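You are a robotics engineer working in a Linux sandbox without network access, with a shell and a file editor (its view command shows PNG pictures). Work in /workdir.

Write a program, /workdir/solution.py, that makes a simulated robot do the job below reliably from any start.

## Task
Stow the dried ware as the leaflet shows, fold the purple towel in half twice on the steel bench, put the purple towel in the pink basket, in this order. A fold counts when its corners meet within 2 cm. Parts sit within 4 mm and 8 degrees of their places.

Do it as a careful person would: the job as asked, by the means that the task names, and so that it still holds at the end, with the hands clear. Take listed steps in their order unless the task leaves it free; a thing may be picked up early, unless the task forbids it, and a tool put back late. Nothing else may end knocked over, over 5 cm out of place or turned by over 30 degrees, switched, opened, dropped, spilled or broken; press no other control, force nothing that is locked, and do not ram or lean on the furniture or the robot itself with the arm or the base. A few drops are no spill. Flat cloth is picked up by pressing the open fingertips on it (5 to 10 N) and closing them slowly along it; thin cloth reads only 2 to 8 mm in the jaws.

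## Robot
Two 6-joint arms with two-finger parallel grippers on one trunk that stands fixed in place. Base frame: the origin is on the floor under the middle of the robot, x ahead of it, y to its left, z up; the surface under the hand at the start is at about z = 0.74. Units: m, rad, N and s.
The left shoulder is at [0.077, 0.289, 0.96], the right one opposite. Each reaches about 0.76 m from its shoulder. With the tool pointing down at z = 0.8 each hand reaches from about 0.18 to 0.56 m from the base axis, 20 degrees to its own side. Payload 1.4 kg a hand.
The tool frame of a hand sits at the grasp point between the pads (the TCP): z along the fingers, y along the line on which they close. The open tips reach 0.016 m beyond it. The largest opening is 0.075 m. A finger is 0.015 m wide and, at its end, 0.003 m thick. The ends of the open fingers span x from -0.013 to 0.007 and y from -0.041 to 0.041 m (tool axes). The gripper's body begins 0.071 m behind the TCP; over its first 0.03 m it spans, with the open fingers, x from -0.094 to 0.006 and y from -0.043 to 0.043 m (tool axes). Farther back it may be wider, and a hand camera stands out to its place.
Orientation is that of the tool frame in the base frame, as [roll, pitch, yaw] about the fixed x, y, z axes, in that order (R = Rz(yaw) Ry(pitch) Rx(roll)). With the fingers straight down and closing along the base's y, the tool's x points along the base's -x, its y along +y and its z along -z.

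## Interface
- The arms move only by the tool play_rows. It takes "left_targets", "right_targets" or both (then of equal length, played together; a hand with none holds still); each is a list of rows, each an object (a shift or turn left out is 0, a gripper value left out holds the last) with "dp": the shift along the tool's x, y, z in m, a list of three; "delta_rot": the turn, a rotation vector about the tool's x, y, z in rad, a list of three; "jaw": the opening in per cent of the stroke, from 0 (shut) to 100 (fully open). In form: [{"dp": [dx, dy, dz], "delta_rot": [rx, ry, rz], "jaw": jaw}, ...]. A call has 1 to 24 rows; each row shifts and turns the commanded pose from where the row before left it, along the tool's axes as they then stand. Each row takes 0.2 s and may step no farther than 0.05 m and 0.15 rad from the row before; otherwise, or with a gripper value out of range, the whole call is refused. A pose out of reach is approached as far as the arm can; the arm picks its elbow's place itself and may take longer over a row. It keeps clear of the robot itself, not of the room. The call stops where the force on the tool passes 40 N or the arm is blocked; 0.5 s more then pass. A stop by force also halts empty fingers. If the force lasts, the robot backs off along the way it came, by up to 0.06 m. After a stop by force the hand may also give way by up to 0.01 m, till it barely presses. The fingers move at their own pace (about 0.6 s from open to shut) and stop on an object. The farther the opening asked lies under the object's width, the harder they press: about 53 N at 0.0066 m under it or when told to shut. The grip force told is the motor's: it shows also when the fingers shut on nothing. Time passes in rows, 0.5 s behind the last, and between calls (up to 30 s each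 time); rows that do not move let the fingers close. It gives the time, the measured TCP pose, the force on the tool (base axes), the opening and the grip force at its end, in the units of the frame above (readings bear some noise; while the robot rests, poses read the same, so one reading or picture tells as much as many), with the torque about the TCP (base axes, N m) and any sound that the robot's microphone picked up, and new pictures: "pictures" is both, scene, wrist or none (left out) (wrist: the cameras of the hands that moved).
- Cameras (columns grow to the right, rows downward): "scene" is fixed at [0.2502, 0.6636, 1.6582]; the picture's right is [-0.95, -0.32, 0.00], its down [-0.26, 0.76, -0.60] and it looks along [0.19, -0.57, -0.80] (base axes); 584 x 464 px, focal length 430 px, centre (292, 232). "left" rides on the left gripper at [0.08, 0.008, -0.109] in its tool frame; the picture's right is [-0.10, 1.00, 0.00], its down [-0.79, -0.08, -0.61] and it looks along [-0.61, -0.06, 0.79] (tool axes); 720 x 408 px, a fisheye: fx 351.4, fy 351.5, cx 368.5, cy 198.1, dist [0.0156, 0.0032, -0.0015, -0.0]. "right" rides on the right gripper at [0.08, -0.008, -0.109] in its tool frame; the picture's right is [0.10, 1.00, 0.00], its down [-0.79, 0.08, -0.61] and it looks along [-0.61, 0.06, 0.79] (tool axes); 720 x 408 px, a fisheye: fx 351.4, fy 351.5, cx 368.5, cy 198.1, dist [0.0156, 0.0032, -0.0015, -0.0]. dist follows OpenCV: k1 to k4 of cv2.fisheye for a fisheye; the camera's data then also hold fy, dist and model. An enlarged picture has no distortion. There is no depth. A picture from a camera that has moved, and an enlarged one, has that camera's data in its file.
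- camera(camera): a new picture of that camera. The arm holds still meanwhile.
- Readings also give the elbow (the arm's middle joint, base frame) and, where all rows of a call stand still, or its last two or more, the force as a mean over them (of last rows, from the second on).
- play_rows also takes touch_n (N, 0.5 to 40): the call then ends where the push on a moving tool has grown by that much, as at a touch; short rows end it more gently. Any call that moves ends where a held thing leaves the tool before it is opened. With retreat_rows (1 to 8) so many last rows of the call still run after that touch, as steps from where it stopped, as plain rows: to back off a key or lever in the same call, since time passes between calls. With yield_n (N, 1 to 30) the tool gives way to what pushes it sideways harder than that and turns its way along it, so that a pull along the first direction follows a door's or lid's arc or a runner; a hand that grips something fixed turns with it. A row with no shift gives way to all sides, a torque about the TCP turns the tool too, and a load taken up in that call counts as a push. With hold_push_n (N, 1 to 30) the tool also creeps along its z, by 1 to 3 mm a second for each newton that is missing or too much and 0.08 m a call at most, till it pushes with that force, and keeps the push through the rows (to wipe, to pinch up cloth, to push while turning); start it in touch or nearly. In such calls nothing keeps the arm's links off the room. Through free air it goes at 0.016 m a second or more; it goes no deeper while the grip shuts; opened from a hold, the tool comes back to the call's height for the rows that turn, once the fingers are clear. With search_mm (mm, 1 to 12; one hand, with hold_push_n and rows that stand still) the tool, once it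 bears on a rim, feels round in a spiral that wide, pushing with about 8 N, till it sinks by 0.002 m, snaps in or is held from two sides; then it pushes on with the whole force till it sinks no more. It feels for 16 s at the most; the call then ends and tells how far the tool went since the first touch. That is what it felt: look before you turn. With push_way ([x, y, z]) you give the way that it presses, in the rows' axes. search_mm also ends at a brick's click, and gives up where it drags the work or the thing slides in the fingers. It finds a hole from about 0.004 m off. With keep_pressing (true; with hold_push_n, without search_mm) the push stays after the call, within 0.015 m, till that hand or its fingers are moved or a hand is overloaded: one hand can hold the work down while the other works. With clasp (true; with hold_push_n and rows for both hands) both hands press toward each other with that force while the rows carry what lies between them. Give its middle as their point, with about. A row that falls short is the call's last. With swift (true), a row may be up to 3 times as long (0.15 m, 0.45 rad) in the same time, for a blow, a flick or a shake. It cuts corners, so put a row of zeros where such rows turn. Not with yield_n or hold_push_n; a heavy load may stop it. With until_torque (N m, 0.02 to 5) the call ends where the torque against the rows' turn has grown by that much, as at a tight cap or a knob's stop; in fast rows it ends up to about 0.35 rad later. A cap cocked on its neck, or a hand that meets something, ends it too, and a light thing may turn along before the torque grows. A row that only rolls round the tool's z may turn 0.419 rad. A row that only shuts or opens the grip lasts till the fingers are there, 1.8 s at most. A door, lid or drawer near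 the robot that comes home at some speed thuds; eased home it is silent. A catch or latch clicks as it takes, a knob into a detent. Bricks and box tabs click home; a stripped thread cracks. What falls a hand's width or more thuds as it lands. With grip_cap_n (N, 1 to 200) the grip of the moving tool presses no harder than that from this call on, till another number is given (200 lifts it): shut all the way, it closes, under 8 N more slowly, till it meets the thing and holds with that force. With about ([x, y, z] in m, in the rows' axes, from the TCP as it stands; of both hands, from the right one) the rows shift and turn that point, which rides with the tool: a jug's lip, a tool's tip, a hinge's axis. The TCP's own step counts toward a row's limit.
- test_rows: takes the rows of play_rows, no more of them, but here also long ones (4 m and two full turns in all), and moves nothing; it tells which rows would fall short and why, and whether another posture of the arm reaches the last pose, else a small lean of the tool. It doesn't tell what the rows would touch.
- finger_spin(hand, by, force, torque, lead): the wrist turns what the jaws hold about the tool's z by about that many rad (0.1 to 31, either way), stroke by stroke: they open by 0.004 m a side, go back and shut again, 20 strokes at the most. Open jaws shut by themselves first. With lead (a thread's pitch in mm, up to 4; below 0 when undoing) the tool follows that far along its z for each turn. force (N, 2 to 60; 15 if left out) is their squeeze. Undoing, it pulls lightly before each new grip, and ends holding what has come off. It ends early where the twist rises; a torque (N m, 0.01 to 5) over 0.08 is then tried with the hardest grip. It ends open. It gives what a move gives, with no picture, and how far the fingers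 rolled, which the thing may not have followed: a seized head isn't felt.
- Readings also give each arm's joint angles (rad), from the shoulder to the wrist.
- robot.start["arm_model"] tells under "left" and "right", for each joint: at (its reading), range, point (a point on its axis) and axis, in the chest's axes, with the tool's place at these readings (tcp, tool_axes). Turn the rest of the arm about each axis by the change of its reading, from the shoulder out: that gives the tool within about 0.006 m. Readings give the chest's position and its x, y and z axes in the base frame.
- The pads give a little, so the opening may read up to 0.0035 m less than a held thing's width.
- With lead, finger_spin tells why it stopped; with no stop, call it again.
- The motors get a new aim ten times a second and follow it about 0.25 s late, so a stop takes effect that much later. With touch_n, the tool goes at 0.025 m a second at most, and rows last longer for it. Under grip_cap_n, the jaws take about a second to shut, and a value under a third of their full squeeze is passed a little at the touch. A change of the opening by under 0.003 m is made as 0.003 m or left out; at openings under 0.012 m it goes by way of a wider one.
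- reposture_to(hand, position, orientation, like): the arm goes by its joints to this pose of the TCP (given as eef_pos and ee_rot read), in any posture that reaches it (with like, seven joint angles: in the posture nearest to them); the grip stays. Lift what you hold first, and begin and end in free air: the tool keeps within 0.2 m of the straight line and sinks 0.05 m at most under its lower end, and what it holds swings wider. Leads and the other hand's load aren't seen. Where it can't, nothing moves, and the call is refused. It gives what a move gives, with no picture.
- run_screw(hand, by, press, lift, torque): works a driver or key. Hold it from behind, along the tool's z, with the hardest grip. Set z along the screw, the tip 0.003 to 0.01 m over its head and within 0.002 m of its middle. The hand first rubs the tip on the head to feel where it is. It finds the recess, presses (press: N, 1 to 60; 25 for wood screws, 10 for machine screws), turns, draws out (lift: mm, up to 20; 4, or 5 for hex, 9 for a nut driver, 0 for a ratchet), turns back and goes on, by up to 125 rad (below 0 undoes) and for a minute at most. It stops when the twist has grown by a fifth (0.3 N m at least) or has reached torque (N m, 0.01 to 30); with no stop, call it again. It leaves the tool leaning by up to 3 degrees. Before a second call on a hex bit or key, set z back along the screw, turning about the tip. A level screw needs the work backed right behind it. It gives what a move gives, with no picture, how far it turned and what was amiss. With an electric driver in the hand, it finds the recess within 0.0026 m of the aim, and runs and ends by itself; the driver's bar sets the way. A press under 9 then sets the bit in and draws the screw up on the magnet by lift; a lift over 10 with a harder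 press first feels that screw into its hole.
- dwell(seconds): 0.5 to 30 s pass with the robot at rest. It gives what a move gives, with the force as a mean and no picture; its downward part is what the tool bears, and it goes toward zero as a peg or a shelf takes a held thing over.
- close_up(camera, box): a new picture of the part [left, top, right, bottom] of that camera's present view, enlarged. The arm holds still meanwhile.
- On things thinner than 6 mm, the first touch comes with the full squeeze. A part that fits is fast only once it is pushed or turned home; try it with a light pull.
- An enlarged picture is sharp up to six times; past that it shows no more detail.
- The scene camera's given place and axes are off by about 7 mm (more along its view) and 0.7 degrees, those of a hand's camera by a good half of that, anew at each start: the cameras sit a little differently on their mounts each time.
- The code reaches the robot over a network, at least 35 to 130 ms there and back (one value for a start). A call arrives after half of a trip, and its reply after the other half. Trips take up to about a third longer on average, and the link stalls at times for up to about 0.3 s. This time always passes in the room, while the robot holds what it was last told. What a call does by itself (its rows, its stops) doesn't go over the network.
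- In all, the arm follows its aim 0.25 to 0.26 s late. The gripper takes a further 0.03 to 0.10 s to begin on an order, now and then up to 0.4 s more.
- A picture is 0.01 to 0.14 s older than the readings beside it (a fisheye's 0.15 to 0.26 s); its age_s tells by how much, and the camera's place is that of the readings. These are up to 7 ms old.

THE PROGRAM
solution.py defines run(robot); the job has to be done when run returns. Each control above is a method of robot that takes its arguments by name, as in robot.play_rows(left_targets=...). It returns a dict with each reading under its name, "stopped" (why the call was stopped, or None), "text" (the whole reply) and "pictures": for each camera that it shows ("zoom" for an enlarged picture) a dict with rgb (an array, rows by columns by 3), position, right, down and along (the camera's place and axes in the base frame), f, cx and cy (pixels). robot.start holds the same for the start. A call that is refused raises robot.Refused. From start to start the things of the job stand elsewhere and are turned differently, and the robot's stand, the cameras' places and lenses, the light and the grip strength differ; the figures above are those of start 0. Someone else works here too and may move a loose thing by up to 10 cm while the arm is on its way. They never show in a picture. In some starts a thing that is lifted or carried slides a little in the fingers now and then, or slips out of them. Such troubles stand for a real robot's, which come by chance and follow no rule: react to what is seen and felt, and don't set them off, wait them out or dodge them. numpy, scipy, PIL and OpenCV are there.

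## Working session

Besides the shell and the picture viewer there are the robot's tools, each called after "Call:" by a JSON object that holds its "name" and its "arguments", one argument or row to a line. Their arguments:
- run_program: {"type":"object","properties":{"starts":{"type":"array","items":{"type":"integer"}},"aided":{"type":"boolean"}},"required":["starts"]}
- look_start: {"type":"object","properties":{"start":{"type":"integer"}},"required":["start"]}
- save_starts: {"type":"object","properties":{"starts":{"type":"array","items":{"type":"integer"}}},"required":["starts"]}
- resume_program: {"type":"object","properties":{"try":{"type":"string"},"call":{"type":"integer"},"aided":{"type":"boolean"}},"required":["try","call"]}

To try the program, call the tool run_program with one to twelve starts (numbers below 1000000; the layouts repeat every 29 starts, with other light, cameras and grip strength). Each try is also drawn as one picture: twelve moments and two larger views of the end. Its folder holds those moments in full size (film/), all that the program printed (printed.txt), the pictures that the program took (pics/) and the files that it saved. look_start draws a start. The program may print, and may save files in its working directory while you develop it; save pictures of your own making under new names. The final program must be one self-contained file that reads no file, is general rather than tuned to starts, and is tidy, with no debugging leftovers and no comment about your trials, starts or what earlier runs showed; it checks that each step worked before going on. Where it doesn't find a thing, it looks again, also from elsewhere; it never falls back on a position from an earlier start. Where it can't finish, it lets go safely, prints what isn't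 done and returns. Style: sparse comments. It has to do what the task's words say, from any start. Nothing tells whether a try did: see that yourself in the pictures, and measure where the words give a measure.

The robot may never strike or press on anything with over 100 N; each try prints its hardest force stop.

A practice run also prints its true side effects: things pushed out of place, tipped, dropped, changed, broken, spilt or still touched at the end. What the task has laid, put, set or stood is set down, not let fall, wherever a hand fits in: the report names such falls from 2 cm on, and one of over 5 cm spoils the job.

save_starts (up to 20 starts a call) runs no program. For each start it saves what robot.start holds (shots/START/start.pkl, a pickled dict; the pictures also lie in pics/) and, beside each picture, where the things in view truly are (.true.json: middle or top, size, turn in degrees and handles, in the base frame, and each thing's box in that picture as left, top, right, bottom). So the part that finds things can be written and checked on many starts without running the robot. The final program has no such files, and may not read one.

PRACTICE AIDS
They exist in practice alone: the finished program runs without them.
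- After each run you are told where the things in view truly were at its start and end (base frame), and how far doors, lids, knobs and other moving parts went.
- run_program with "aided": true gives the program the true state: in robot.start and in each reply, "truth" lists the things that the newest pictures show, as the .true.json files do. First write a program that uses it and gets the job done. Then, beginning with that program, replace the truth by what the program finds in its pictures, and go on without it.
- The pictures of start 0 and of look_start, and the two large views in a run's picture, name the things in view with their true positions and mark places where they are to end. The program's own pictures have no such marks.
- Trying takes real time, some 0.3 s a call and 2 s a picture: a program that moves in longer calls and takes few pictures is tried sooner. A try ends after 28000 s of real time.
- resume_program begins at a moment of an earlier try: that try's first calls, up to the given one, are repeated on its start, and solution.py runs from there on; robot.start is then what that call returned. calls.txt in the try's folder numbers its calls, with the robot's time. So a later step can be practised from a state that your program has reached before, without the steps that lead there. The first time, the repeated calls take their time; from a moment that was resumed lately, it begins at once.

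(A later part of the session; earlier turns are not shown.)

```bash
cd /workdir && cat src/c_sight.py
```

```text
# How red, green and blue change from the inside of an edge to its outside.
ANY, BRIGHTER, DARKER = vec(0, 0, 0), vec(0.33, 0.33, 0.33), vec(-0.33, -0.33, -0.33)
INTO_BLUE, OUT_OF_BLUE = vec(-1.3, 0, 0.8), vec(1.3, 0, -0.8)


def wire(points, sense=ANY, tube=0.0):
    """Outline rows (point, tangent, sense, tube radius) along a chain of points, the inside to its left."""
    a, b = np.asarray(points[:-1], float), np.asarray(points[1:], float)
    return np.c_[(a + b) / 2, unit(b - a), np.tile(np.r_[sense, tube], (len(a), 1))]


def line(a, b, sense=ANY, tube=0.0, step=0.012):
    return wire(np.linspace(a, b, max(1, round(np.linalg.norm(np.subtract(b, a)) / step)) + 1), sense, tube)


def rod(a, b, tube, step=0.012):
    return np.r_[line(a, b, ANY, tube, step), line(b, a, ANY, tube, step)]


def circle(radius, z, sense=ANY, tube=0.0, count=48):
    a = np.linspace(0, 2 * np.pi, count + 1)
    r = radius / np.cos(np.pi / count)
    return wire(np.c_[r * np.cos(a), r * np.sin(a), np.full(len(a), z)], sense, tube)


def oblong(length, width, z, corner, sense=ANY, tube=0.0, step=0.015):
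    x, y = length / 2, width / 2
    ends = [((x, corner - y), (x, y - corner)), ((x - corner, y), (corner - x, y)),
            ((-x, y - corner), (-x, corner - y)), ((corner - x, -y), (x - corner, -y))]
    return np.concatenate([line(at(a, z), at(b, z), sense, tube, step) for a, b in ends])


def finger_outline(gap):
    rows = []
    for s in (1, -1):
        points = (FINGER + vec(0, gap / 2, 0)) * (1, s, 1)
        rows += [line(a, b, BRIGHTER, step=0.003) for a, b in zip(points[::s][:-1], points[::s][1:])]
    return np.concatenate(rows)


FINGER = np.array([[77, 168, -400], [73, 114, -260], [64, 66, -120], [64, 41, 20], [52, 25, 160], [52, 0, 160],
                   [-51, 0, 160], [-153, 0, 60], [-388, 0, -300]]) * 1e-4
FINGER_HULL = np.r_[FINGER, np.array([[8, 21, -52], [8, 24, -68], [8, 0, -72], [-60, 0, -68], [-30, 22, -68]]) * 1e-3]
PALM_HULL = np.array([[x, y, z] for x in (0.006, -0.1) for y in (-0.052, 0.052) for z in (-0.068, -0.13)])


class Kind:
    """A sort of thing: its outline about the middle of its foot, the finer one that shows from close by,
    and the discs (radius, height) by which it hides others."""

    def __init__(self, name, outline, foot=BENCH, discs=(), detail=None, size=(0, 0)):
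        self.name, self.outline, self.foot, self.discs = name, outline, foot, discs
        self.detail = outline if detail is None else detail
        self.radius, self.height = discs[0] if discs else size


def basin(name, radius, height, floor):
    """A steel basin shows both sides of its rim's bead, its flange's inner edge and rings on its floor."""
    flange = circle(radius - 0.0098, height - 0.002)
    outline = np.r_[circle(radius, height, BRIGHTER, -0.0012), circle(radius, height, DARKER, 0.0012, 24),
                    flange[::2], circle(floor, 0.0014, DARKER)]
    detail = np.r_[circle(radius, height, ANY, -0.0012), circle(radius, height, ANY, 0.0012), flange, circle(floor, 0.0014),
                   circle(1.113 * floor, 0.0052)[::2], circle(0.44 * floor, 0.0014)[::2], circle(0.531 * floor, 0.0014)[::2]]
    return Kind(name, outline, TRAY_FLOOR, ((radius + 0.001, height + 0.001), (0.75 * radius, height / 2), (floor, 0)), detail)


def moved(rows, p, R):
    return np.c_[p + rows[:, :3] @ R.T, rows[:, 3:6] @ R.T, rows[:, 6:]]


def cup_outline(count):
    return moved(circle(CUP_RADIUS, 0, count=count), CUP_AT, CUP_AXES)


def ladle_outline(step):
    corners = np.r_[HANDLE * (1, -1, 1), HANDLE[::-1]]
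    a = np.linspace(0, 2 * np.pi, round(0.08 / step) + 1)
    handle = [line(p, q, step=step) for p, q in zip(corners[:-1], corners[1:])]
    handle.append(wire(np.c_[0.008 * np.cos(a), 0.0046 * np.sin(a), 0 * a]))
    return np.r_[moved(np.concatenate(handle), HOLE, HANDLE_AXES), cup_outline(round(0.3 / step))]


TRAY_FLOOR = BENCH + 0.004
BOWL = Kind("bowl", circle(0.0582, 0.0525, INTO_BLUE), TRAY_FLOOR, ((0.061, 0.053), (0.053, 0.03), (0.036, 0.008)),
            circle(0.059, 0.0525, INTO_BLUE, -0.001, 96))
SMALL_BASIN = basin("small basin", 0.0777, 0.0493, 0.0439)
LARGE_BASIN = basin("large basin", 0.0916, 0.0546, 0.0513)
RING = Kind("ring", np.r_[circle(0.0572, 0.0075, DARKER), circle(0.0615, 0.0085, BRIGHTER)])
# The stand's axes have their origin in the ring.
POSTS = [(vec(0.075, y, 0.01), vec(0.075, y, 0.26)) for y in (-0.102, -0.337)]
RAIL = vec(0.075, -0.116, 0.275), vec(0.075, -0.323, 0.275)
PEGS = [(vec(0.075, y, 0.275), vec(0.019, y, 0.281)) for y in (-0.137, -0.217, -0.297)]
STAND = Kind("stand", np.concatenate([RING.outline, *[rod(a, b, 0.005, 0.018) for a, b in (*POSTS, RAIL)],
                                      *[rod(0.8 * a + 0.2 * b, b, 0.002, 0.007) for a, b in PEGS],
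                                      line((-0.0988, 0.09, 0.003), (-0.0988, -0.34, 0.003), BRIGHTER, step=0.015)]))
# A ladle's axes are those in which it lies, with the origin under its cup and x toward its hole.
CUP_AT, CUP_AXES, CUP_RADIUS = vec(0, 0, 0.0232), about((0, 1, 0), 20.5), 0.0361
HOLE, HANDLE_AXES = vec(0.2063, 0, 0.003), about((0, 1, 0), 2.7)
HANDLE = np.array([[-168, 80, 0], [-158, 50, 0], [-95, 51, 0], [-70, 65, 0], [-45, 86, 0], [-25, 99, 0], [-8, 104, 0],
                   [8, 101, 0], [12.3, 75, 0], [14.1, 25, 0]]) * (1e-3, 1e-4, 0)
CUP = Kind("cup", cup_outline(32))
LADLE = Kind("ladle", ladle_outline(0.012), TRAY_FLOOR, detail=ladle_outline(0.004), size=(0.037, 0.036))
TRAY = Kind("tray", oblong(0.33, 0.31, 0.006, 0.02, OUT_OF_BLUE, 0.005))
ON_BENCH, ROUND = vec(0.1, 0.1, 0.0005, 1e-5, 1e-5, 0.3), vec(0.1, 0.1, 0.0005, 1e-5, 1e-5, 1e-5)
LOOSE = vec(0.1, 0.1, 0.02, 0.06, 0.06, 1e-5)


class Thing:
    """Something seen; x is its shift and turn, in a frame (pivot, axes), from where it was first taken to be."""

    def __init__(self, kind, p, R=None, spread=ROUND, frame=None):
        self.kind, self.outline, self.landmark = kind, kind.outline, True
        self.base = np.asarray(p, float), np.eye(3) if R is None else R
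        self.origin, self.axes = frame or (self.base[0], np.eye(3))
        self.x, self.mean, self.spread = np.zeros(6), np.zeros(6), spread

    @property
    def pivot(self):
        return self.origin + self.axes @ self.x[:3]

    @property
    def p(self):
        return self.pivot + turn(self.axes @ self.x[3:]) @ (self.base[0] - self.origin)

    @property
    def R(self):
        return turn(self.axes @ self.x[3:]) @ self.base[1]

    @property
    def tilt(self):
        return np.degrees(np.arccos(min(self.R[2, 2], 1)))

    @property
    def twists(self):
        return twists(self.pivot, self.axes)

    def point(self, *local):
        return self.p + self.R @ vec(*local)


def purple(rgb):
    r, g, b = np.moveaxis(cv2.GaussianBlur(rgb, (0, 0), 1).astype(np.float32) + 4, -1, 0)
    return cv2.morphologyEx(((r > 1.2 * g) & (b > 1.5 * g) & (b > 1.1 * r)).astype(np.uint8), cv2.MORPH_OPEN, np.ones((3, 3))) > 0


def grid(*ranges):
    """All mixes of up to six ranges (half width, step) as rows of shift and turn."""
    axes = [np.arange(-round(r[0] / r[1]), round(r[0] / r[1]) + 1) * r[1] if r else [0.0] for r in ranges]
    return np.stack(np.meshgrid(*axes, *[[0.0]] * (6 - len(axes)), indexing="ij"), -1).reshape(-1, 6)


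def twists(p, R=np.eye(3)):
    """Velocity at the origin and spin for shifts along, and turns about, the axes R at p."""
    return np.block([[R, np.cross(p, R.T).T], [np.zeros((3, 3)), R]])


class View(Camera):
    """A hand's picture; x is the slack in the arm's joints when it was taken."""

    SLACK = np.radians([0.12, 0.1, 0.12, 0.2, 0.15, 0.15])

    def __init__(self, data, arm):
        super().__init__(data)
        self.arm, self.q, self.gap = arm, arm.q, arm.gap
        self.load = arm.chain.load(self.q, arm.burden)
        self.x, self.mean, self.spread = np.zeros(6), np.zeros(6), self.SLACK
        self.zoom = self.f[0] / 351
        self.grain = max(1.0, self.zoom / 2)
        self.image = cv2.GaussianBlur(self.rgb.astype(np.float32), (0, 0), 0.7 * self.grain)
        self.marks, self.maps = {}, {}
        self.update()
        self.mask()

    def update(self):
        arm = self.arm
        frames = arm.chain.frames(self.q + arm.bent(self.load, self.x))
        t, R = frames[-1]
        self.hand = p, R = arm.placed(t + R @ Chain.TCP_AT, R @ Chain.TCP_AXES)
        mp, mR = arm.camera_in_hand()
        self.p, self.R = p + R @ mp, R @ mR
        points, axes = arm.placed(np.array([t + r @ c for (t, r), c in zip(frames, Chain.AXIS_AT)]),
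                                  np.array([r @ a for (_, r), a in zip(frames, arm.chain.axes)]).T)
        joints = np.r_[np.cross(points, axes.T).T, axes]
        self.twists = np.c_[joints, twists(arm.foot + arm.x[6:9])[:, :5], twists(self.p, R),
                            joints[:, 1:4] * self.load[1:4], joints]

    def mask(self, margin=4):
        """Works out which pixels the gripper leaves clear."""
        clear = np.ones(self.rgb.shape[:2], np.uint8)
        for hull in [(FINGER_HULL + vec(0, self.gap / 2, 0)) * (1, s, 1) for s in (1, -1)] + [PALM_HULL]:
            points = np.concatenate([(hull[:, None] * t + hull * (1 - t)).reshape(-1, 3) for t in (0.25, 0.5, 1)])
            pixels = self.project(self.hand[0] + points @ self.hand[1].T).clip(-5000, 5000)
            cv2.fillConvexPoly(clear, cv2.convexHull(pixels.astype(np.int32)), 0)
        if self.dist is not None:
            rows, columns = np.indices(clear.shape)
            clear[np.hypot(columns - self.centre[0], rows - self.centre[1]) > 385] = 0
        self.room = cv2.distanceTransform(np.pad(clear, 1), cv2.DIST_L2, 3)[1:-1, 1:-1] / self.zoom - margin

    def shed(self):
        """Frees the picture; the traced edges stay."""
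        self.data = self.rgb = self.image = self.room = self.maps = None

    def frame_of(self, thing):
        return self.hand if thing.kind is FINGERS else (thing.p, thing.R)

    def edges(self, thing, rows):
        """Where outline rows lie in the room, as this camera sees them."""
        p, R = self.frame_of(thing)
        P, T = p + rows[:, :3] @ R.T, rows[:, 3:6] @ R.T
        return P + rows[:, 9:] * unit(np.cross(P - self.p, T)), T

    def hidden(self, P, things):
        out = np.zeros(len(P), bool)
        for thing in things:
            eye, local = (self.p - thing.p) @ thing.R, (P - thing.p) @ thing.R
            for radius, z in thing.kind.discs:
                t = (z - eye[2]) / np.minimum(local[:, 2] - eye[2], -1e-6)
                out |= (t > 0) & (t < 1) & (np.linalg.norm((eye + t[:, None] * (local - eye))[:, :2], axis=1) < radius + 0.003)
        return out

    def edge_map(self, sense, tolerance):
        """At half size and for 16 directions: how clear an edge of this sense lies within tolerance."""
        key = (*sense, tolerance)
        if key not in self.maps:
            small = cv2.GaussianBlur(cv2.resize(self.image, None, fx=0.5, fy=0.5, interpolation=cv2.INTER_AREA),
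                                     (0, 0), 0.5 * self.grain)
            level = cv2.blur(small, (5, 5)) + 15
            slope = (cv2.Sobel(small, -1, 1, 0) + 1j * cv2.Sobel(small, -1, 0, 1)) / (8 * level)
            g = slope @ sense.astype(np.float32) if sense.any() else np.sqrt((slope ** 2).mean(-1))
            strength = np.abs(g) ** 2 / (np.abs(g) ** 2 + 0.035 ** 2)
            size = 1 + 2 * round(tolerance * self.zoom / 2)
            disc = cv2.getStructuringElement(cv2.MORPH_ELLIPSE, (size, size))
            layers = []
            for a in np.arange(16) * np.pi / 8:
                c = np.cos(np.angle(g) - a)
                layers.append(cv2.dilate((255 * strength * (c.clip(0) if sense.any() else c) ** 12).astype(np.uint8), disc))
            self.maps[key] = np.array(layers)
        return self.maps[key]

    def tried(self, thing, rows, trials):
        """Pixels and directions of outline rows for each trial (shift, turn) of a thing."""
        P, T = self.edges(thing, rows)
        R = Rotation.from_rotvec(trials[:, 3:] @ thing.axes.T).as_matrix().transpose(0, 2, 1)
        moved = thing.pivot + trials[:, None, :3] @ thing.axes.T + (P - thing.pivot) @ R
        u = self.project(moved)
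        return u, unit(self.project(moved + 1e-4 * T @ R) - u)

    def sharpness(self, thing, rows, trials):
        """For each trial: how steeply the picture changes across the outline, from 0 to 1."""
        if "slopes" not in self.maps:
            level = np.log(self.image + 15) * self.grain / 8
            self.maps["slopes"] = cv2.Sobel(level, -1, 1, 0), cv2.Sobel(level, -1, 0, 1)
        u, t = self.tried(thing, rows, trials)
        g = sample(self.maps["slopes"][1], u) * t[..., :1] - sample(self.maps["slopes"][0], u) * t[..., 1:]
        m = np.where(rows[:, 6:9].any(1), (g * rows[:, 6:9]).sum(-1).clip(0), np.sqrt((g ** 2).mean(-1)))
        return (m / (m + 0.04)).mean(1)

    def polish(self, thing, others=(), first=1500):
        """Searches a thing's spread for the sharpest fit of its fine outline; gives how far that fit stands out."""
        chance, spread = np.random.default_rng(0), thing.spread
        for count in (first, *[250] * 9):
            rows = self.visible(thing, others, thing.kind.detail)
            if len(rows) < 0.17 * len(thing.kind.detail):
                return 0.0
            trials = np.r_[np.zeros((1, 6)), chance.normal(size=(count, 6)) * spread]
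            score = np.concatenate([self.sharpness(thing, rows, part) for part in np.array_split(trials, count // 800 + 1)])
            best = (300 * score - (((thing.x + trials - thing.mean) / thing.spread) ** 2).sum(1) / 2).argmax()
            thing.x = thing.x + trials[best]
            spread = spread * (0.4 if count == first else 0.7)
        around = chance.normal(size=(100, 6)) * (0.008, 0.008, 0.008, 0, 0, 0)
        return score[best] - np.median(self.sharpness(thing, rows, around))

    def votes(self, thing, trials, tolerance=3, most=48, least=0.4):
        """For each trial (shift, turn) of a thing: the share of its outline that lies on edges."""
        rows = thing.outline[::int(np.ceil(len(thing.outline) / most))]
        out = []
        for part in np.array_split(trials, len(trials) // 2000 + 1):
            u, t = self.tried(thing, rows, part)
            way = np.round(np.arctan2(t[..., 0], -t[..., 1]) * 8 / np.pi).astype(int) % 16
            x, y = np.moveaxis(u.clip(0, self.size - 1).astype(int), -1, 0)
            seen = self.sees(u) & ((self.room[y, x] > 0) | (thing.kind is FINGERS))
            score = np.zeros(seen.shape)
            for sense in np.unique(rows[:, 6:9], axis=0):
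                k = (rows[:, 6:9] == sense).all(1)
                score[:, k] = self.edge_map(sense, tolerance)[way[:, k], y[:, k] // 2, x[:, k] // 2] / 255
            out.append((score * seen).sum(1) / np.maximum(seen.sum(1) + 0.08 * len(rows), least * len(rows)))
        return np.concatenate(out)

    def visible(self, thing, others=(), rows=None):
        """The rows of a thing's outline that this picture can show."""
        rows = thing.outline if rows is None else rows
        P, _ = self.edges(thing, rows)
        u = self.project(P)
        seen = self.sees(u, 4)
        if thing.kind is not FINGERS:
            seen &= (sample(self.room, u) > 0) & ~self.hidden(P, [o for o in others if o is not thing])
            for radius, z in thing.kind.discs[:1]:
                eye, local = (self.p - thing.p) @ thing.R, rows[:, :3]
                cross = eye + (z - eye[2]) / np.minimum(local[:, 2:] - eye[2], -1e-6) * (local - eye)
                seen &= (local[:, 2] > z - 0.01) | (np.linalg.norm(cross[:, :2], axis=1) < radius - 0.012)
        return rows[seen]

    def profiles(self, thing, reach, others=()):
        """Edge strength across each visible outline point, at half-pixel steps out to reach."""
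        rows = self.visible(thing, others)
        P, T = self.edges(thing, rows)
        u = self.project(P)
        t = unit(self.project(P + 1e-4 * T) - u)
        n = t[:, ::-1] * (-1, 1)
        half = int(np.ceil(2 * reach * self.zoom / self.grain)) + 2
        steps = np.arange(-half, half + 1) * 0.5 * self.grain
        along = vec(-2, -1, 0, 1, 2)[:, None] * self.grain
        shades = sample(self.image, u[:, None, None] + steps[:, None, None] * n[:, None, None]
                        + along * t[:, None, None]).mean(2)
        slope = (shades[:, 2:] - shades[:, :-2]) / (ndimage.uniform_filter1d(shades, 17, axis=1)[:, 1:-1] + 15)
        sense = rows[:, None, 6:9]
        score = np.where(sense.any(-1), (slope * sense).sum(-1), np.sqrt((slope ** 2).mean(-1)))
        return rows, u, n, steps[1:-1], score

    def trace(self, thing, reach, others=()):
        """The edges found near a thing's outline, and how many were looked for."""
        rows, u, n, steps, score = self.profiles(thing, reach, others)
        a, b, c = score[:, :-2], score[:, 1:-1], score[:, 2:]
        worth = np.where((b >= a) & (b > c) & (b > 0.018), b / (np.abs(b) + 0.15), 0)
        worth = worth * np.exp(-(steps[1:-1] / (reach * self.zoom)) ** 2)
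        i, k = np.arange(len(u)), worth.argmax(1)
        a, b, c, found = a[i, k], b[i, k], c[i, k], worth[i, k] > 0
        offset = steps[k + 1] + 0.25 * self.grain * (a - c) / np.minimum(a - 2 * b + c, -1e-9)
        return (rows[found], (u + offset[:, None] * n)[found], n[found]), len(rows)

    def misfit(self, thing, marks):
        """Misfit of traced edges (fisheye pixels) and its change with the thing's motion."""
        rows, u, n = marks
        P, _ = self.edges(thing, rows)
        seen = self.project(P + np.r_[np.zeros((1, 3)), 1e-5 * np.eye(3)][:, None])
        across = ((seen - u) * n).sum(-1) / self.zoom
        g = (across[1:] - across[0]).T / 1e-5
        return across[0], np.c_[g, np.cross(P, g)]

    def normal_equations(self, thing, marks, scale):
        r, W = self.misfit(thing, marks)
        w = 1 / (1 + (r / scale) ** 2) ** 2 / (0.25 * max(scale, 1) ** 2) / (1 + len(r) / 12)
        return W.T @ (W * w[:, None]), W.T @ (r * w)

    def fit(self, thing, reaches=(8, 4, 2, 2), others=()):
        """Fits one thing to this picture; gives the share of its visible outline that agrees, and that size."""
        for reach in reaches:
            marks, count = self.trace(thing, reach, others)
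            for _ in range(2):
                A, b = self.normal_equations(thing, marks, 0.6 * reach)
                T = thing.twists * thing.spread
                thing.x -= thing.spread * np.linalg.solve(T.T @ A @ T + np.eye(6),
                                                          T.T @ b + (thing.x - thing.mean) / thing.spread)
        return self.agreement(thing, others)

    def agreement(self, thing, others=()):
        marks, count = self.trace(thing, 2, others)
        return (np.abs(self.misfit(thing, marks)[0]) < 1).sum() / max(count, 1), count / len(thing.outline)

    def spot(self, kind, around, span, spread, others=(), step=0.006, heights=None, turns=None, R=None, most=8):
        """Things of a kind within span of a place, each fitted to this picture: (agreement, thing), best first."""
        probe = Thing(kind, around, R)
        trials = grid((span, step), (span, step), heights, None, None, turns)
        places = probe.p + trials[:, :3]
        trials = trials[(np.linalg.norm(places - self.p, axis=1) < 0.75) & self.sees(self.project(places), -80 * self.zoom)]
        if not len(trials):
            return []
        score, found = self.votes(probe, trials, 4, 32), []
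        for _ in range(most):
            if score.max() < 0.3:
                break
            best = trials[score.argmax()]
            thing = Thing(kind, around, R, spread)
            thing.x, thing.mean = best.copy(), best * (1, 1, 0, 0, 0, 1)
            share, seen = self.fit(thing, others=others)
            share *= min(1, seen / 0.55)
            score[np.linalg.norm(trials[:, :2] - best[:2], axis=1) < (0.06 if share > 0.85 else 0.02)] = 0
            found.append((share, thing))
        found.sort(key=lambda f: -f[0])
        return [f for i, f in enumerate(found) if all(dist(f[1].p, g[1].p) > 0.03 for g in found[:i])]

    def align(self, things, others, doubt):
        """Turns the camera, by up to doubt (rad), till known things lie on their edges."""
        parts = []
        for thing in things:
            rows = self.visible(thing, others)
            P, T = self.edges(thing, rows)
            parts.append(np.c_[P - self.p, T, rows[:, 6:9], np.zeros(len(P))])
        rows = np.concatenate(parts + [np.zeros((0, 10))])
        if len(rows) < 20:
            return
        whole = Thing(Kind("all", rows), self.p, spread=np.r_[[0.2 * doubt] * 3, [doubt] * 3])
        trials = grid(None, None, None, *[(doubt, 0.012)] * 3)
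        score = self.votes(whole, trials, 4, 120, 0.8) * (1 - 0.05 * (trials ** 2).sum(1) / doubt ** 2)
        whole.x = trials[score.argmax()].copy()
        self.fit(whole, (8, 5, 3, 2) if doubt > 0.03 else (5, 3, 2))
        self.p, self.R = self.p - whole.R.T @ whole.x[:3], whole.R.T @ self.R


FINGERS = Kind("fingers", None)


def adjust(views, scales=(1.0, 1.0)):
    """Fits the arms' calibrations and the things' places to all traced edges at once."""
    blocks = list(dict.fromkeys([b for view in views for b in (view.arm, view, *view.marks)]))
    ends = np.cumsum([len(b.x) for b in blocks])
    index = {b: np.arange(end - len(b.x), end) for b, end in zip(blocks, ends)}
    for scale in scales:
        H = np.eye(ends[-1])
        g = np.concatenate([(b.x - b.mean) / b.spread for b in blocks])
        for view in views:
            view.update()
            for thing, marks in view.marks.items():
                A, b = view.normal_equations(thing, marks, scale)
                T = np.c_[-view.twists, thing.twists] * np.r_[view.arm.spread, view.spread, thing.spread]
                if thing.kind is FINGERS:
                    T[:, :11] = T[:, 17:] = 0
                i = np.r_[index[view.arm], index[view], index[thing]]
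                H[np.ix_(i, i)] += T.T @ A @ T
                g[i] += T.T @ b
        step = np.linalg.solve(H, g)
        for b in blocks:
            b.x = b.x - b.spread * step[index[b]]
    for view in views:
        view.update()
```

```bash
cd /workdir && cat src/d_room.py
```

```text
WARE = {BOWL: BOWLS, LARGE_BASIN: 1, SMALL_BASIN: 1}
SURE = {BOWL: 0.62, SMALL_BASIN: 0.42, LARGE_BASIN: 0.42}
CLEAR = {BOWL: 0.47, SMALL_BASIN: 0.21, LARGE_BASIN: 0.21, LADLE: 0.25}
STANDING, ASKEW = vec(0.004, 0.004, 0.001, 0.015, 0.015, 1e-5), vec(0.004, 0.004, 0.005, 0.08, 0.08, 1e-5)


def hand_points(p, R, gap):
    """Points on a hand's outside: those of the fingers, and those of its body and camera."""
    finger = np.array([[0, 3, 16], [6, 7, -12], [-22, 5, -12], [8, 17, -40], [-38, 12, -40], [8, 24, -68], [-50, 22, -68]]) * 1e-3
    body = [(x, y, z) for x in (0.006, -0.045, -0.094) for y in (-0.05, 0, 0.05) for z in (-0.07, -0.11)]
    body += [(x, y, z) for x in (0.05, 0.098) for y in (-0.024, 0.024) for z in (-0.095, -0.135)]
    body += [(x, y, z) for x in (-0.005, -0.085) for y in (-0.04, 0.04) for z in (-0.17, -0.24)]
    fingers = np.concatenate([(finger + vec(0, gap / 2, 0)) * (1, s, 1) for s in (1, -1)])
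    return p + fingers @ R.T, p + np.array(body) @ R.T


class Room:
    """What the cameras have shown: things that stand still serve as landmarks for the arms' calibration."""

    def __init__(self, body):
        self.body, self.robot = body, body.robot
        self.views, self.things = [], []
        self.fixed, self.stand, self.left_bound = 0, None, np.inf
        self.cloth = np.zeros((0, 2))

    def all_of(self, kind):
        return [t for t in self.things if t.kind is kind]

    def snap(self, arm):
        return View(self.robot.camera(camera=arm.side)["pictures"][arm.side], arm)

    def mark(self, view, reach, others=()):
        others = [*self.things, *others]
        for thing in self.things:
            view.marks.pop(thing, None)
            if thing.landmark and np.linalg.norm(thing.p - view.p) < 0.8:
                marks, count = view.trace(thing, reach, others)
                close = (np.abs(view.misfit(thing, marks)[0]) < 0.5 * reach).sum()
                if close >= max(8, 0.45 * count):
                    view.marks[thing] = marks

    def take_in(self, view, doubt=0.02, others=()):
        """Adds a picture: finds where it was taken from, and improves the calibration by it."""
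        view.align([t for t in self.things if t.landmark and np.linalg.norm(t.p - view.p) < 0.8], [*self.things, *others], doubt)
        self.mark(view, 3, others)
        for old in self.views[:-3] if self.fixed else ():
            old.shed()
        self.views = self.views[:self.fixed] + self.views[self.fixed:][-30:] + [view]
        adjust(self.views, (30, 10, 3, 1) if doubt > 0.03 else (6, 2))
        self.mark(view, 2, others)
        adjust(self.views, (1,))
        view.arm.slack = view.x
        return view

    def look(self, arm, others=()):
        return self.take_in(self.snap(arm), others=others)

    def locate(self, view, kind, around, span=0.14):
        """A vessel that is not on the list, at or near a place, as this picture shows it; or None."""
        seen = Thing(kind, around, spread=STANDING)
        if view.polish(seen, self.things) > CLEAR[kind] and seen.tilt < 3.5 and self.free(seen.p, 0.09):
            return seen
        for _, guess in view.spot(kind, at(around, BENCH + 0.01), span, LOOSE, self.things, heights=(0.01, 0.01), most=5):
            seen = Thing(kind, guess.p, guess.R, ASKEW)
            if self.free(seen.p, 0.09) and view.polish(seen, self.things) > CLEAR[kind]:
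                return seen
        return None

    def ground(self, p, radius):
        """The height of the flat support under a disc; None if the disc lies over an edge or the towel."""
        if len(self.cloth) and np.linalg.norm(self.cloth - p[:2], axis=1).min() < radius + 0.015:
            return None
        plates = [(t, vec(0, 0, 0), vec(0.17, 0.16), TRAY_FLOOR) for t in self.all_of(TRAY)]
        for thing, middle, half, z in [*plates, (self.stand, vec(0, -0.1245, 0), vec(0.098, 0.2225), BENCH + 0.005)]:
            beyond = (np.abs((p - thing.p) @ thing.R - middle)[:2] - half).max()
            if beyond < radius + 0.004:
                return z if beyond < -radius - 0.012 else None
        return BENCH

    def clearance(self, points, skip=()):
        """About how far the nearest of these points stays from the bench and what stands on it."""
        gaps = [points[:, 2] - BENCH - 0.008, np.maximum(points[:, 0] - 0.11, np.abs(points[:, 1]) - 0.24),
                self.left_bound - points[:, 1]]
        for thing in self.things:
            if thing.kind.radius and thing not in skip:
                gaps.append(np.maximum(np.linalg.norm((points - thing.p)[:, :2], axis=1) - thing.kind.radius,
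                                       points[:, 2] - thing.p[2] - thing.kind.height))
        local = (points - self.stand.p) @ self.stand.R
        for a, b in (*POSTS, RAIL, *PEGS):
            t = ((local - a) @ (b - a) / ((b - a) @ (b - a))).clip(0, 1)
            gaps.append(np.linalg.norm(local - a - t[:, None] * (b - a), axis=1) - 0.015)
        return np.min(gaps)

    def find_fingers(self, view):
        """The fingers' outline tells how the camera sits on its mount."""
        arm, fingers = view.arm, Thing(FINGERS, np.zeros(3))
        fingers.outline = finger_outline(view.gap)
        if not any(v.arm is arm for v in self.views):
            trials = grid(*[(0.0135, 0.0015)] * 3)
            arm.x[11:14] -= trials[view.votes(fingers, trials, 2).argmax(), :3] @ view.hand[1]
            view.update()
        view.marks[fingers] = view.trace(fingers, 3)[0]
        view.mask()

    def explore(self, view):
        """Takes in a picture of an arm that is not calibrated yet, and the bowls that it shows."""
        count = sum(v.arm is view.arm and len(v.marks) > 1 for v in self.views)
        self.find_fingers(view)
        if count:
            self.take_in(view, (0.08, 0.06, 0.045)[min(count, 3) - 1])
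        else:
            self.views.append(view)
        if len(self.all_of(BOWL)) < BOWLS or not count:
            for share, seen in view.spot(BOWL, at(view.p + 0.25 * view.R[:, 2], TRAY_FLOOR), 0.35, LOOSE, self.things,
                                         step=0.008, heights=(0.02, 0.02)):
                seen = Thing(BOWL, seen.p, seen.R, ASKEW)
                if (share > 0.7 and np.linalg.norm(seen.p - view.p) < 0.5 and self.free(seen.p, 0.11)
                        and view.polish(seen, self.things) > CLEAR[BOWL]):
                    marks = view.trace(seen, 2, self.things)[0]
                    self.things.append(Thing(BOWL, at(seen.p, TRAY_FLOOR)))
                    view.marks[self.things[-1]] = marks
            adjust(self.views, (30, 10, 3, 1))
        view.maps = {}
        return [t for t in view.marks if t.kind is BOWL]

    def free(self, places, room):
        out = np.ones(np.shape(places)[:-1], bool)
        for thing in self.things:
            if thing.kind.discs:
                out &= np.linalg.norm((places - thing.p)[..., :2], axis=-1) > room
        return out

    def vote(self, views, kind, around, span, step=0.006, turns=None, R=None, room=0.0):
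        """The best place for a thing by several pictures, fitted to them; with its agreement."""
        thing = Thing(kind, at(around, kind.foot), R, ROUND if turns is None else ON_BENCH)
        trials = grid((span[0], step), (span[1], step), None, None, None, turns)
        trials = trials[self.free(thing.p + trials[:, :3], room)]
        places, score = thing.p + trials[:, :3], np.zeros(len(trials))
        for view in views:
            near = np.linalg.norm(places - view.p, axis=1) < 0.6
            near &= view.sees(view.project(places), -1000 * np.abs(kind.outline[:, :2]).max())
            if near.any():
                score[near] += np.maximum(view.votes(thing, trials[near], 4, 32) - 0.25, 0)
        best = 0.0, np.zeros(6)
        for _ in range(3):
            thing.x = thing.mean = trials[score.argmax()]
            score[np.linalg.norm(trials[:, :2] - thing.x[:2], axis=1) < 2.5 * step] = 0
            best = max(best, (self.refit(views, thing), thing.x), key=lambda f: f[0])
        share, thing.x = best
        thing.mean = thing.x * (1, 1, 0, 0, 0, 1)
        return thing, share

    def refit(self, views, thing, reaches=(10, 6, 3, 2)):
        """Fits one thing to several pictures; gives the share of its visible outline that agrees."""
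        views = [v for v in views if np.linalg.norm(thing.p - v.p) < 0.6]
        for reach in reaches:
            traced = [(v, v.trace(thing, reach, self.things)[0]) for v in views]
            for _ in range(2):
                sums = [v.normal_equations(thing, marks, 0.6 * reach) for v, marks in traced]
                A, b = sum(s[0] for s in sums) + np.zeros((6, 6)), sum(s[1] for s in sums) + np.zeros(6)
                T = thing.twists * thing.spread
                thing.x = thing.x - thing.spread * np.linalg.solve(
                    T.T @ A @ T + np.eye(6), T.T @ b + (thing.x - thing.mean) / thing.spread)
        return self.agreement(views, thing)

    def agreement(self, views, thing):
        shares = np.array([v.agreement(thing, self.things) for v in views if np.linalg.norm(thing.p - v.p) < 0.6] + [(0, 0.1)])
        return shares[:, 0] @ shares[:, 1] / max(shares[:, 1].sum(), 0.6)

    def forget(self, thing):
        self.things.remove(thing)
        for view in self.views:
            view.marks.pop(thing, None)

    def take_stock(self):
        """Drops what was wrongly taken for a bowl, and seeks missing ware in the pictures so far."""
        for bowl in self.all_of(BOWL):
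            if self.agreement(self.views, bowl) < 0.45:
                self.forget(bowl)
        for kind, count in WARE.items():
            while len(self.all_of(kind)) < count and self.seek(kind, (0.4, -0.1), (0.26, 0.66), SURE[kind], room=0.115):
                pass
        return all(len(self.all_of(kind)) >= count for kind, count in WARE.items())

    def settle(self):
        for reach in (3, 2):
            for view in self.views:
                self.mark(view, reach)
            adjust(self.views, (reach / 2,) * 2)

    def vantage(self, arm, target, R, distance=0.3, above=20):
        """A hand's pose from which its camera sees the target just over the fingertips."""
        ray = vec(-np.sin(np.radians(38 - above)), 0, np.cos(np.radians(38 - above)))
        return target - R @ (arm.mount[0] + distance * ray), R

    def seek(self, kind, around, span, least, views=None, **search):
        """Adds a thing if the pictures so far show it clearly."""
        thing, share = self.vote(views or self.views, kind, around, span, **search)
        if share < least:
            return None
        self.things.append(thing)
        self.settle()
        return thing

    def ware_middle(self, arm):
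        places = [t.p for t in self.things if t.kind.discs and t.p[1] * arm.sign > 0]
        return at(np.mean(places, axis=0), BENCH + 0.04) if places else None

    def tour(self, poses):
        self.body.move({arm: [pose] for arm, pose in poses.items()}, rest=3, jaw=OPEN)
        for arm in poses:
            self.explore(self.snap(arm))

    def survey(self):
        """Finds the ware, the trays and the stand, and calibrates both arms on them."""
        left, right = arms = self.body.arms
        for places in (((0.25, 0.24), (0.22, -0.46)), ((0.3, 0.33), (0.2, -0.58)), ((0.3, 0.15), (0.3, -0.35))):
            poses = {arm: (at(p, 0.98), tool()) for arm, p in zip(arms, places) if self.ware_middle(arm) is None}
            if poses:
                self.tour(poses)
        if any(self.ware_middle(arm) is None for arm in arms):
            raise GiveUp("no bowls were found")
        for tilt, roll, distance in ((22, -75, 0.29), (8, 35, 0.33), (20, -20, 0.3)):
            middles = {arm: self.ware_middle(arm) for arm in arms}
            self.tour({arm: self.vantage(arm, p, tool(arm.azimuth(p), tilt, roll * arm.sign), distance)
                       for arm, p in middles.items()})
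            self.take_stock()
        for arm in arms:
            self.seek(TRAY, self.ware_middle(arm), (0.12, 0.12), 0.6, [v for v in self.views if v.arm is arm],
                      step=0.008, turns=(0.2, 0.05))
        middle = (self.ware_middle(left)[1] + self.ware_middle(right)[1]) / 2
        self.tour({arm: (vec(0.37, middle + 0.17 * arm.sign, 0.96), tool(-20 * arm.sign, 15)) for arm in arms})
        ring, share = self.vote(self.views[-4:], RING, (0.6, middle), (0.15, 0.3), room=0.12)
        if share < 0.5:
            raise GiveUp("the stand was not found")
        self.stand = self.seek(STAND, ring.p, (0.003, 0.003), 0.3, step=0.003, turns=(0.3, 0.01))
        self.fixed = len(self.views)
        self.left_bound = max(t.p[1] for t in self.all_of(BOWL)) + 0.095
        cloth = np.concatenate([v.on_level(np.argwhere(purple(v.rgb)[::4, ::4])[:, ::-1] * 4, BENCH + 0.01)[:, :2]
                                for v in self.views[-2:]])
        self.cloth = cloth[np.linalg.norm(cloth - np.median(cloth, axis=0), axis=1) < 0.22] if len(cloth) else cloth
```

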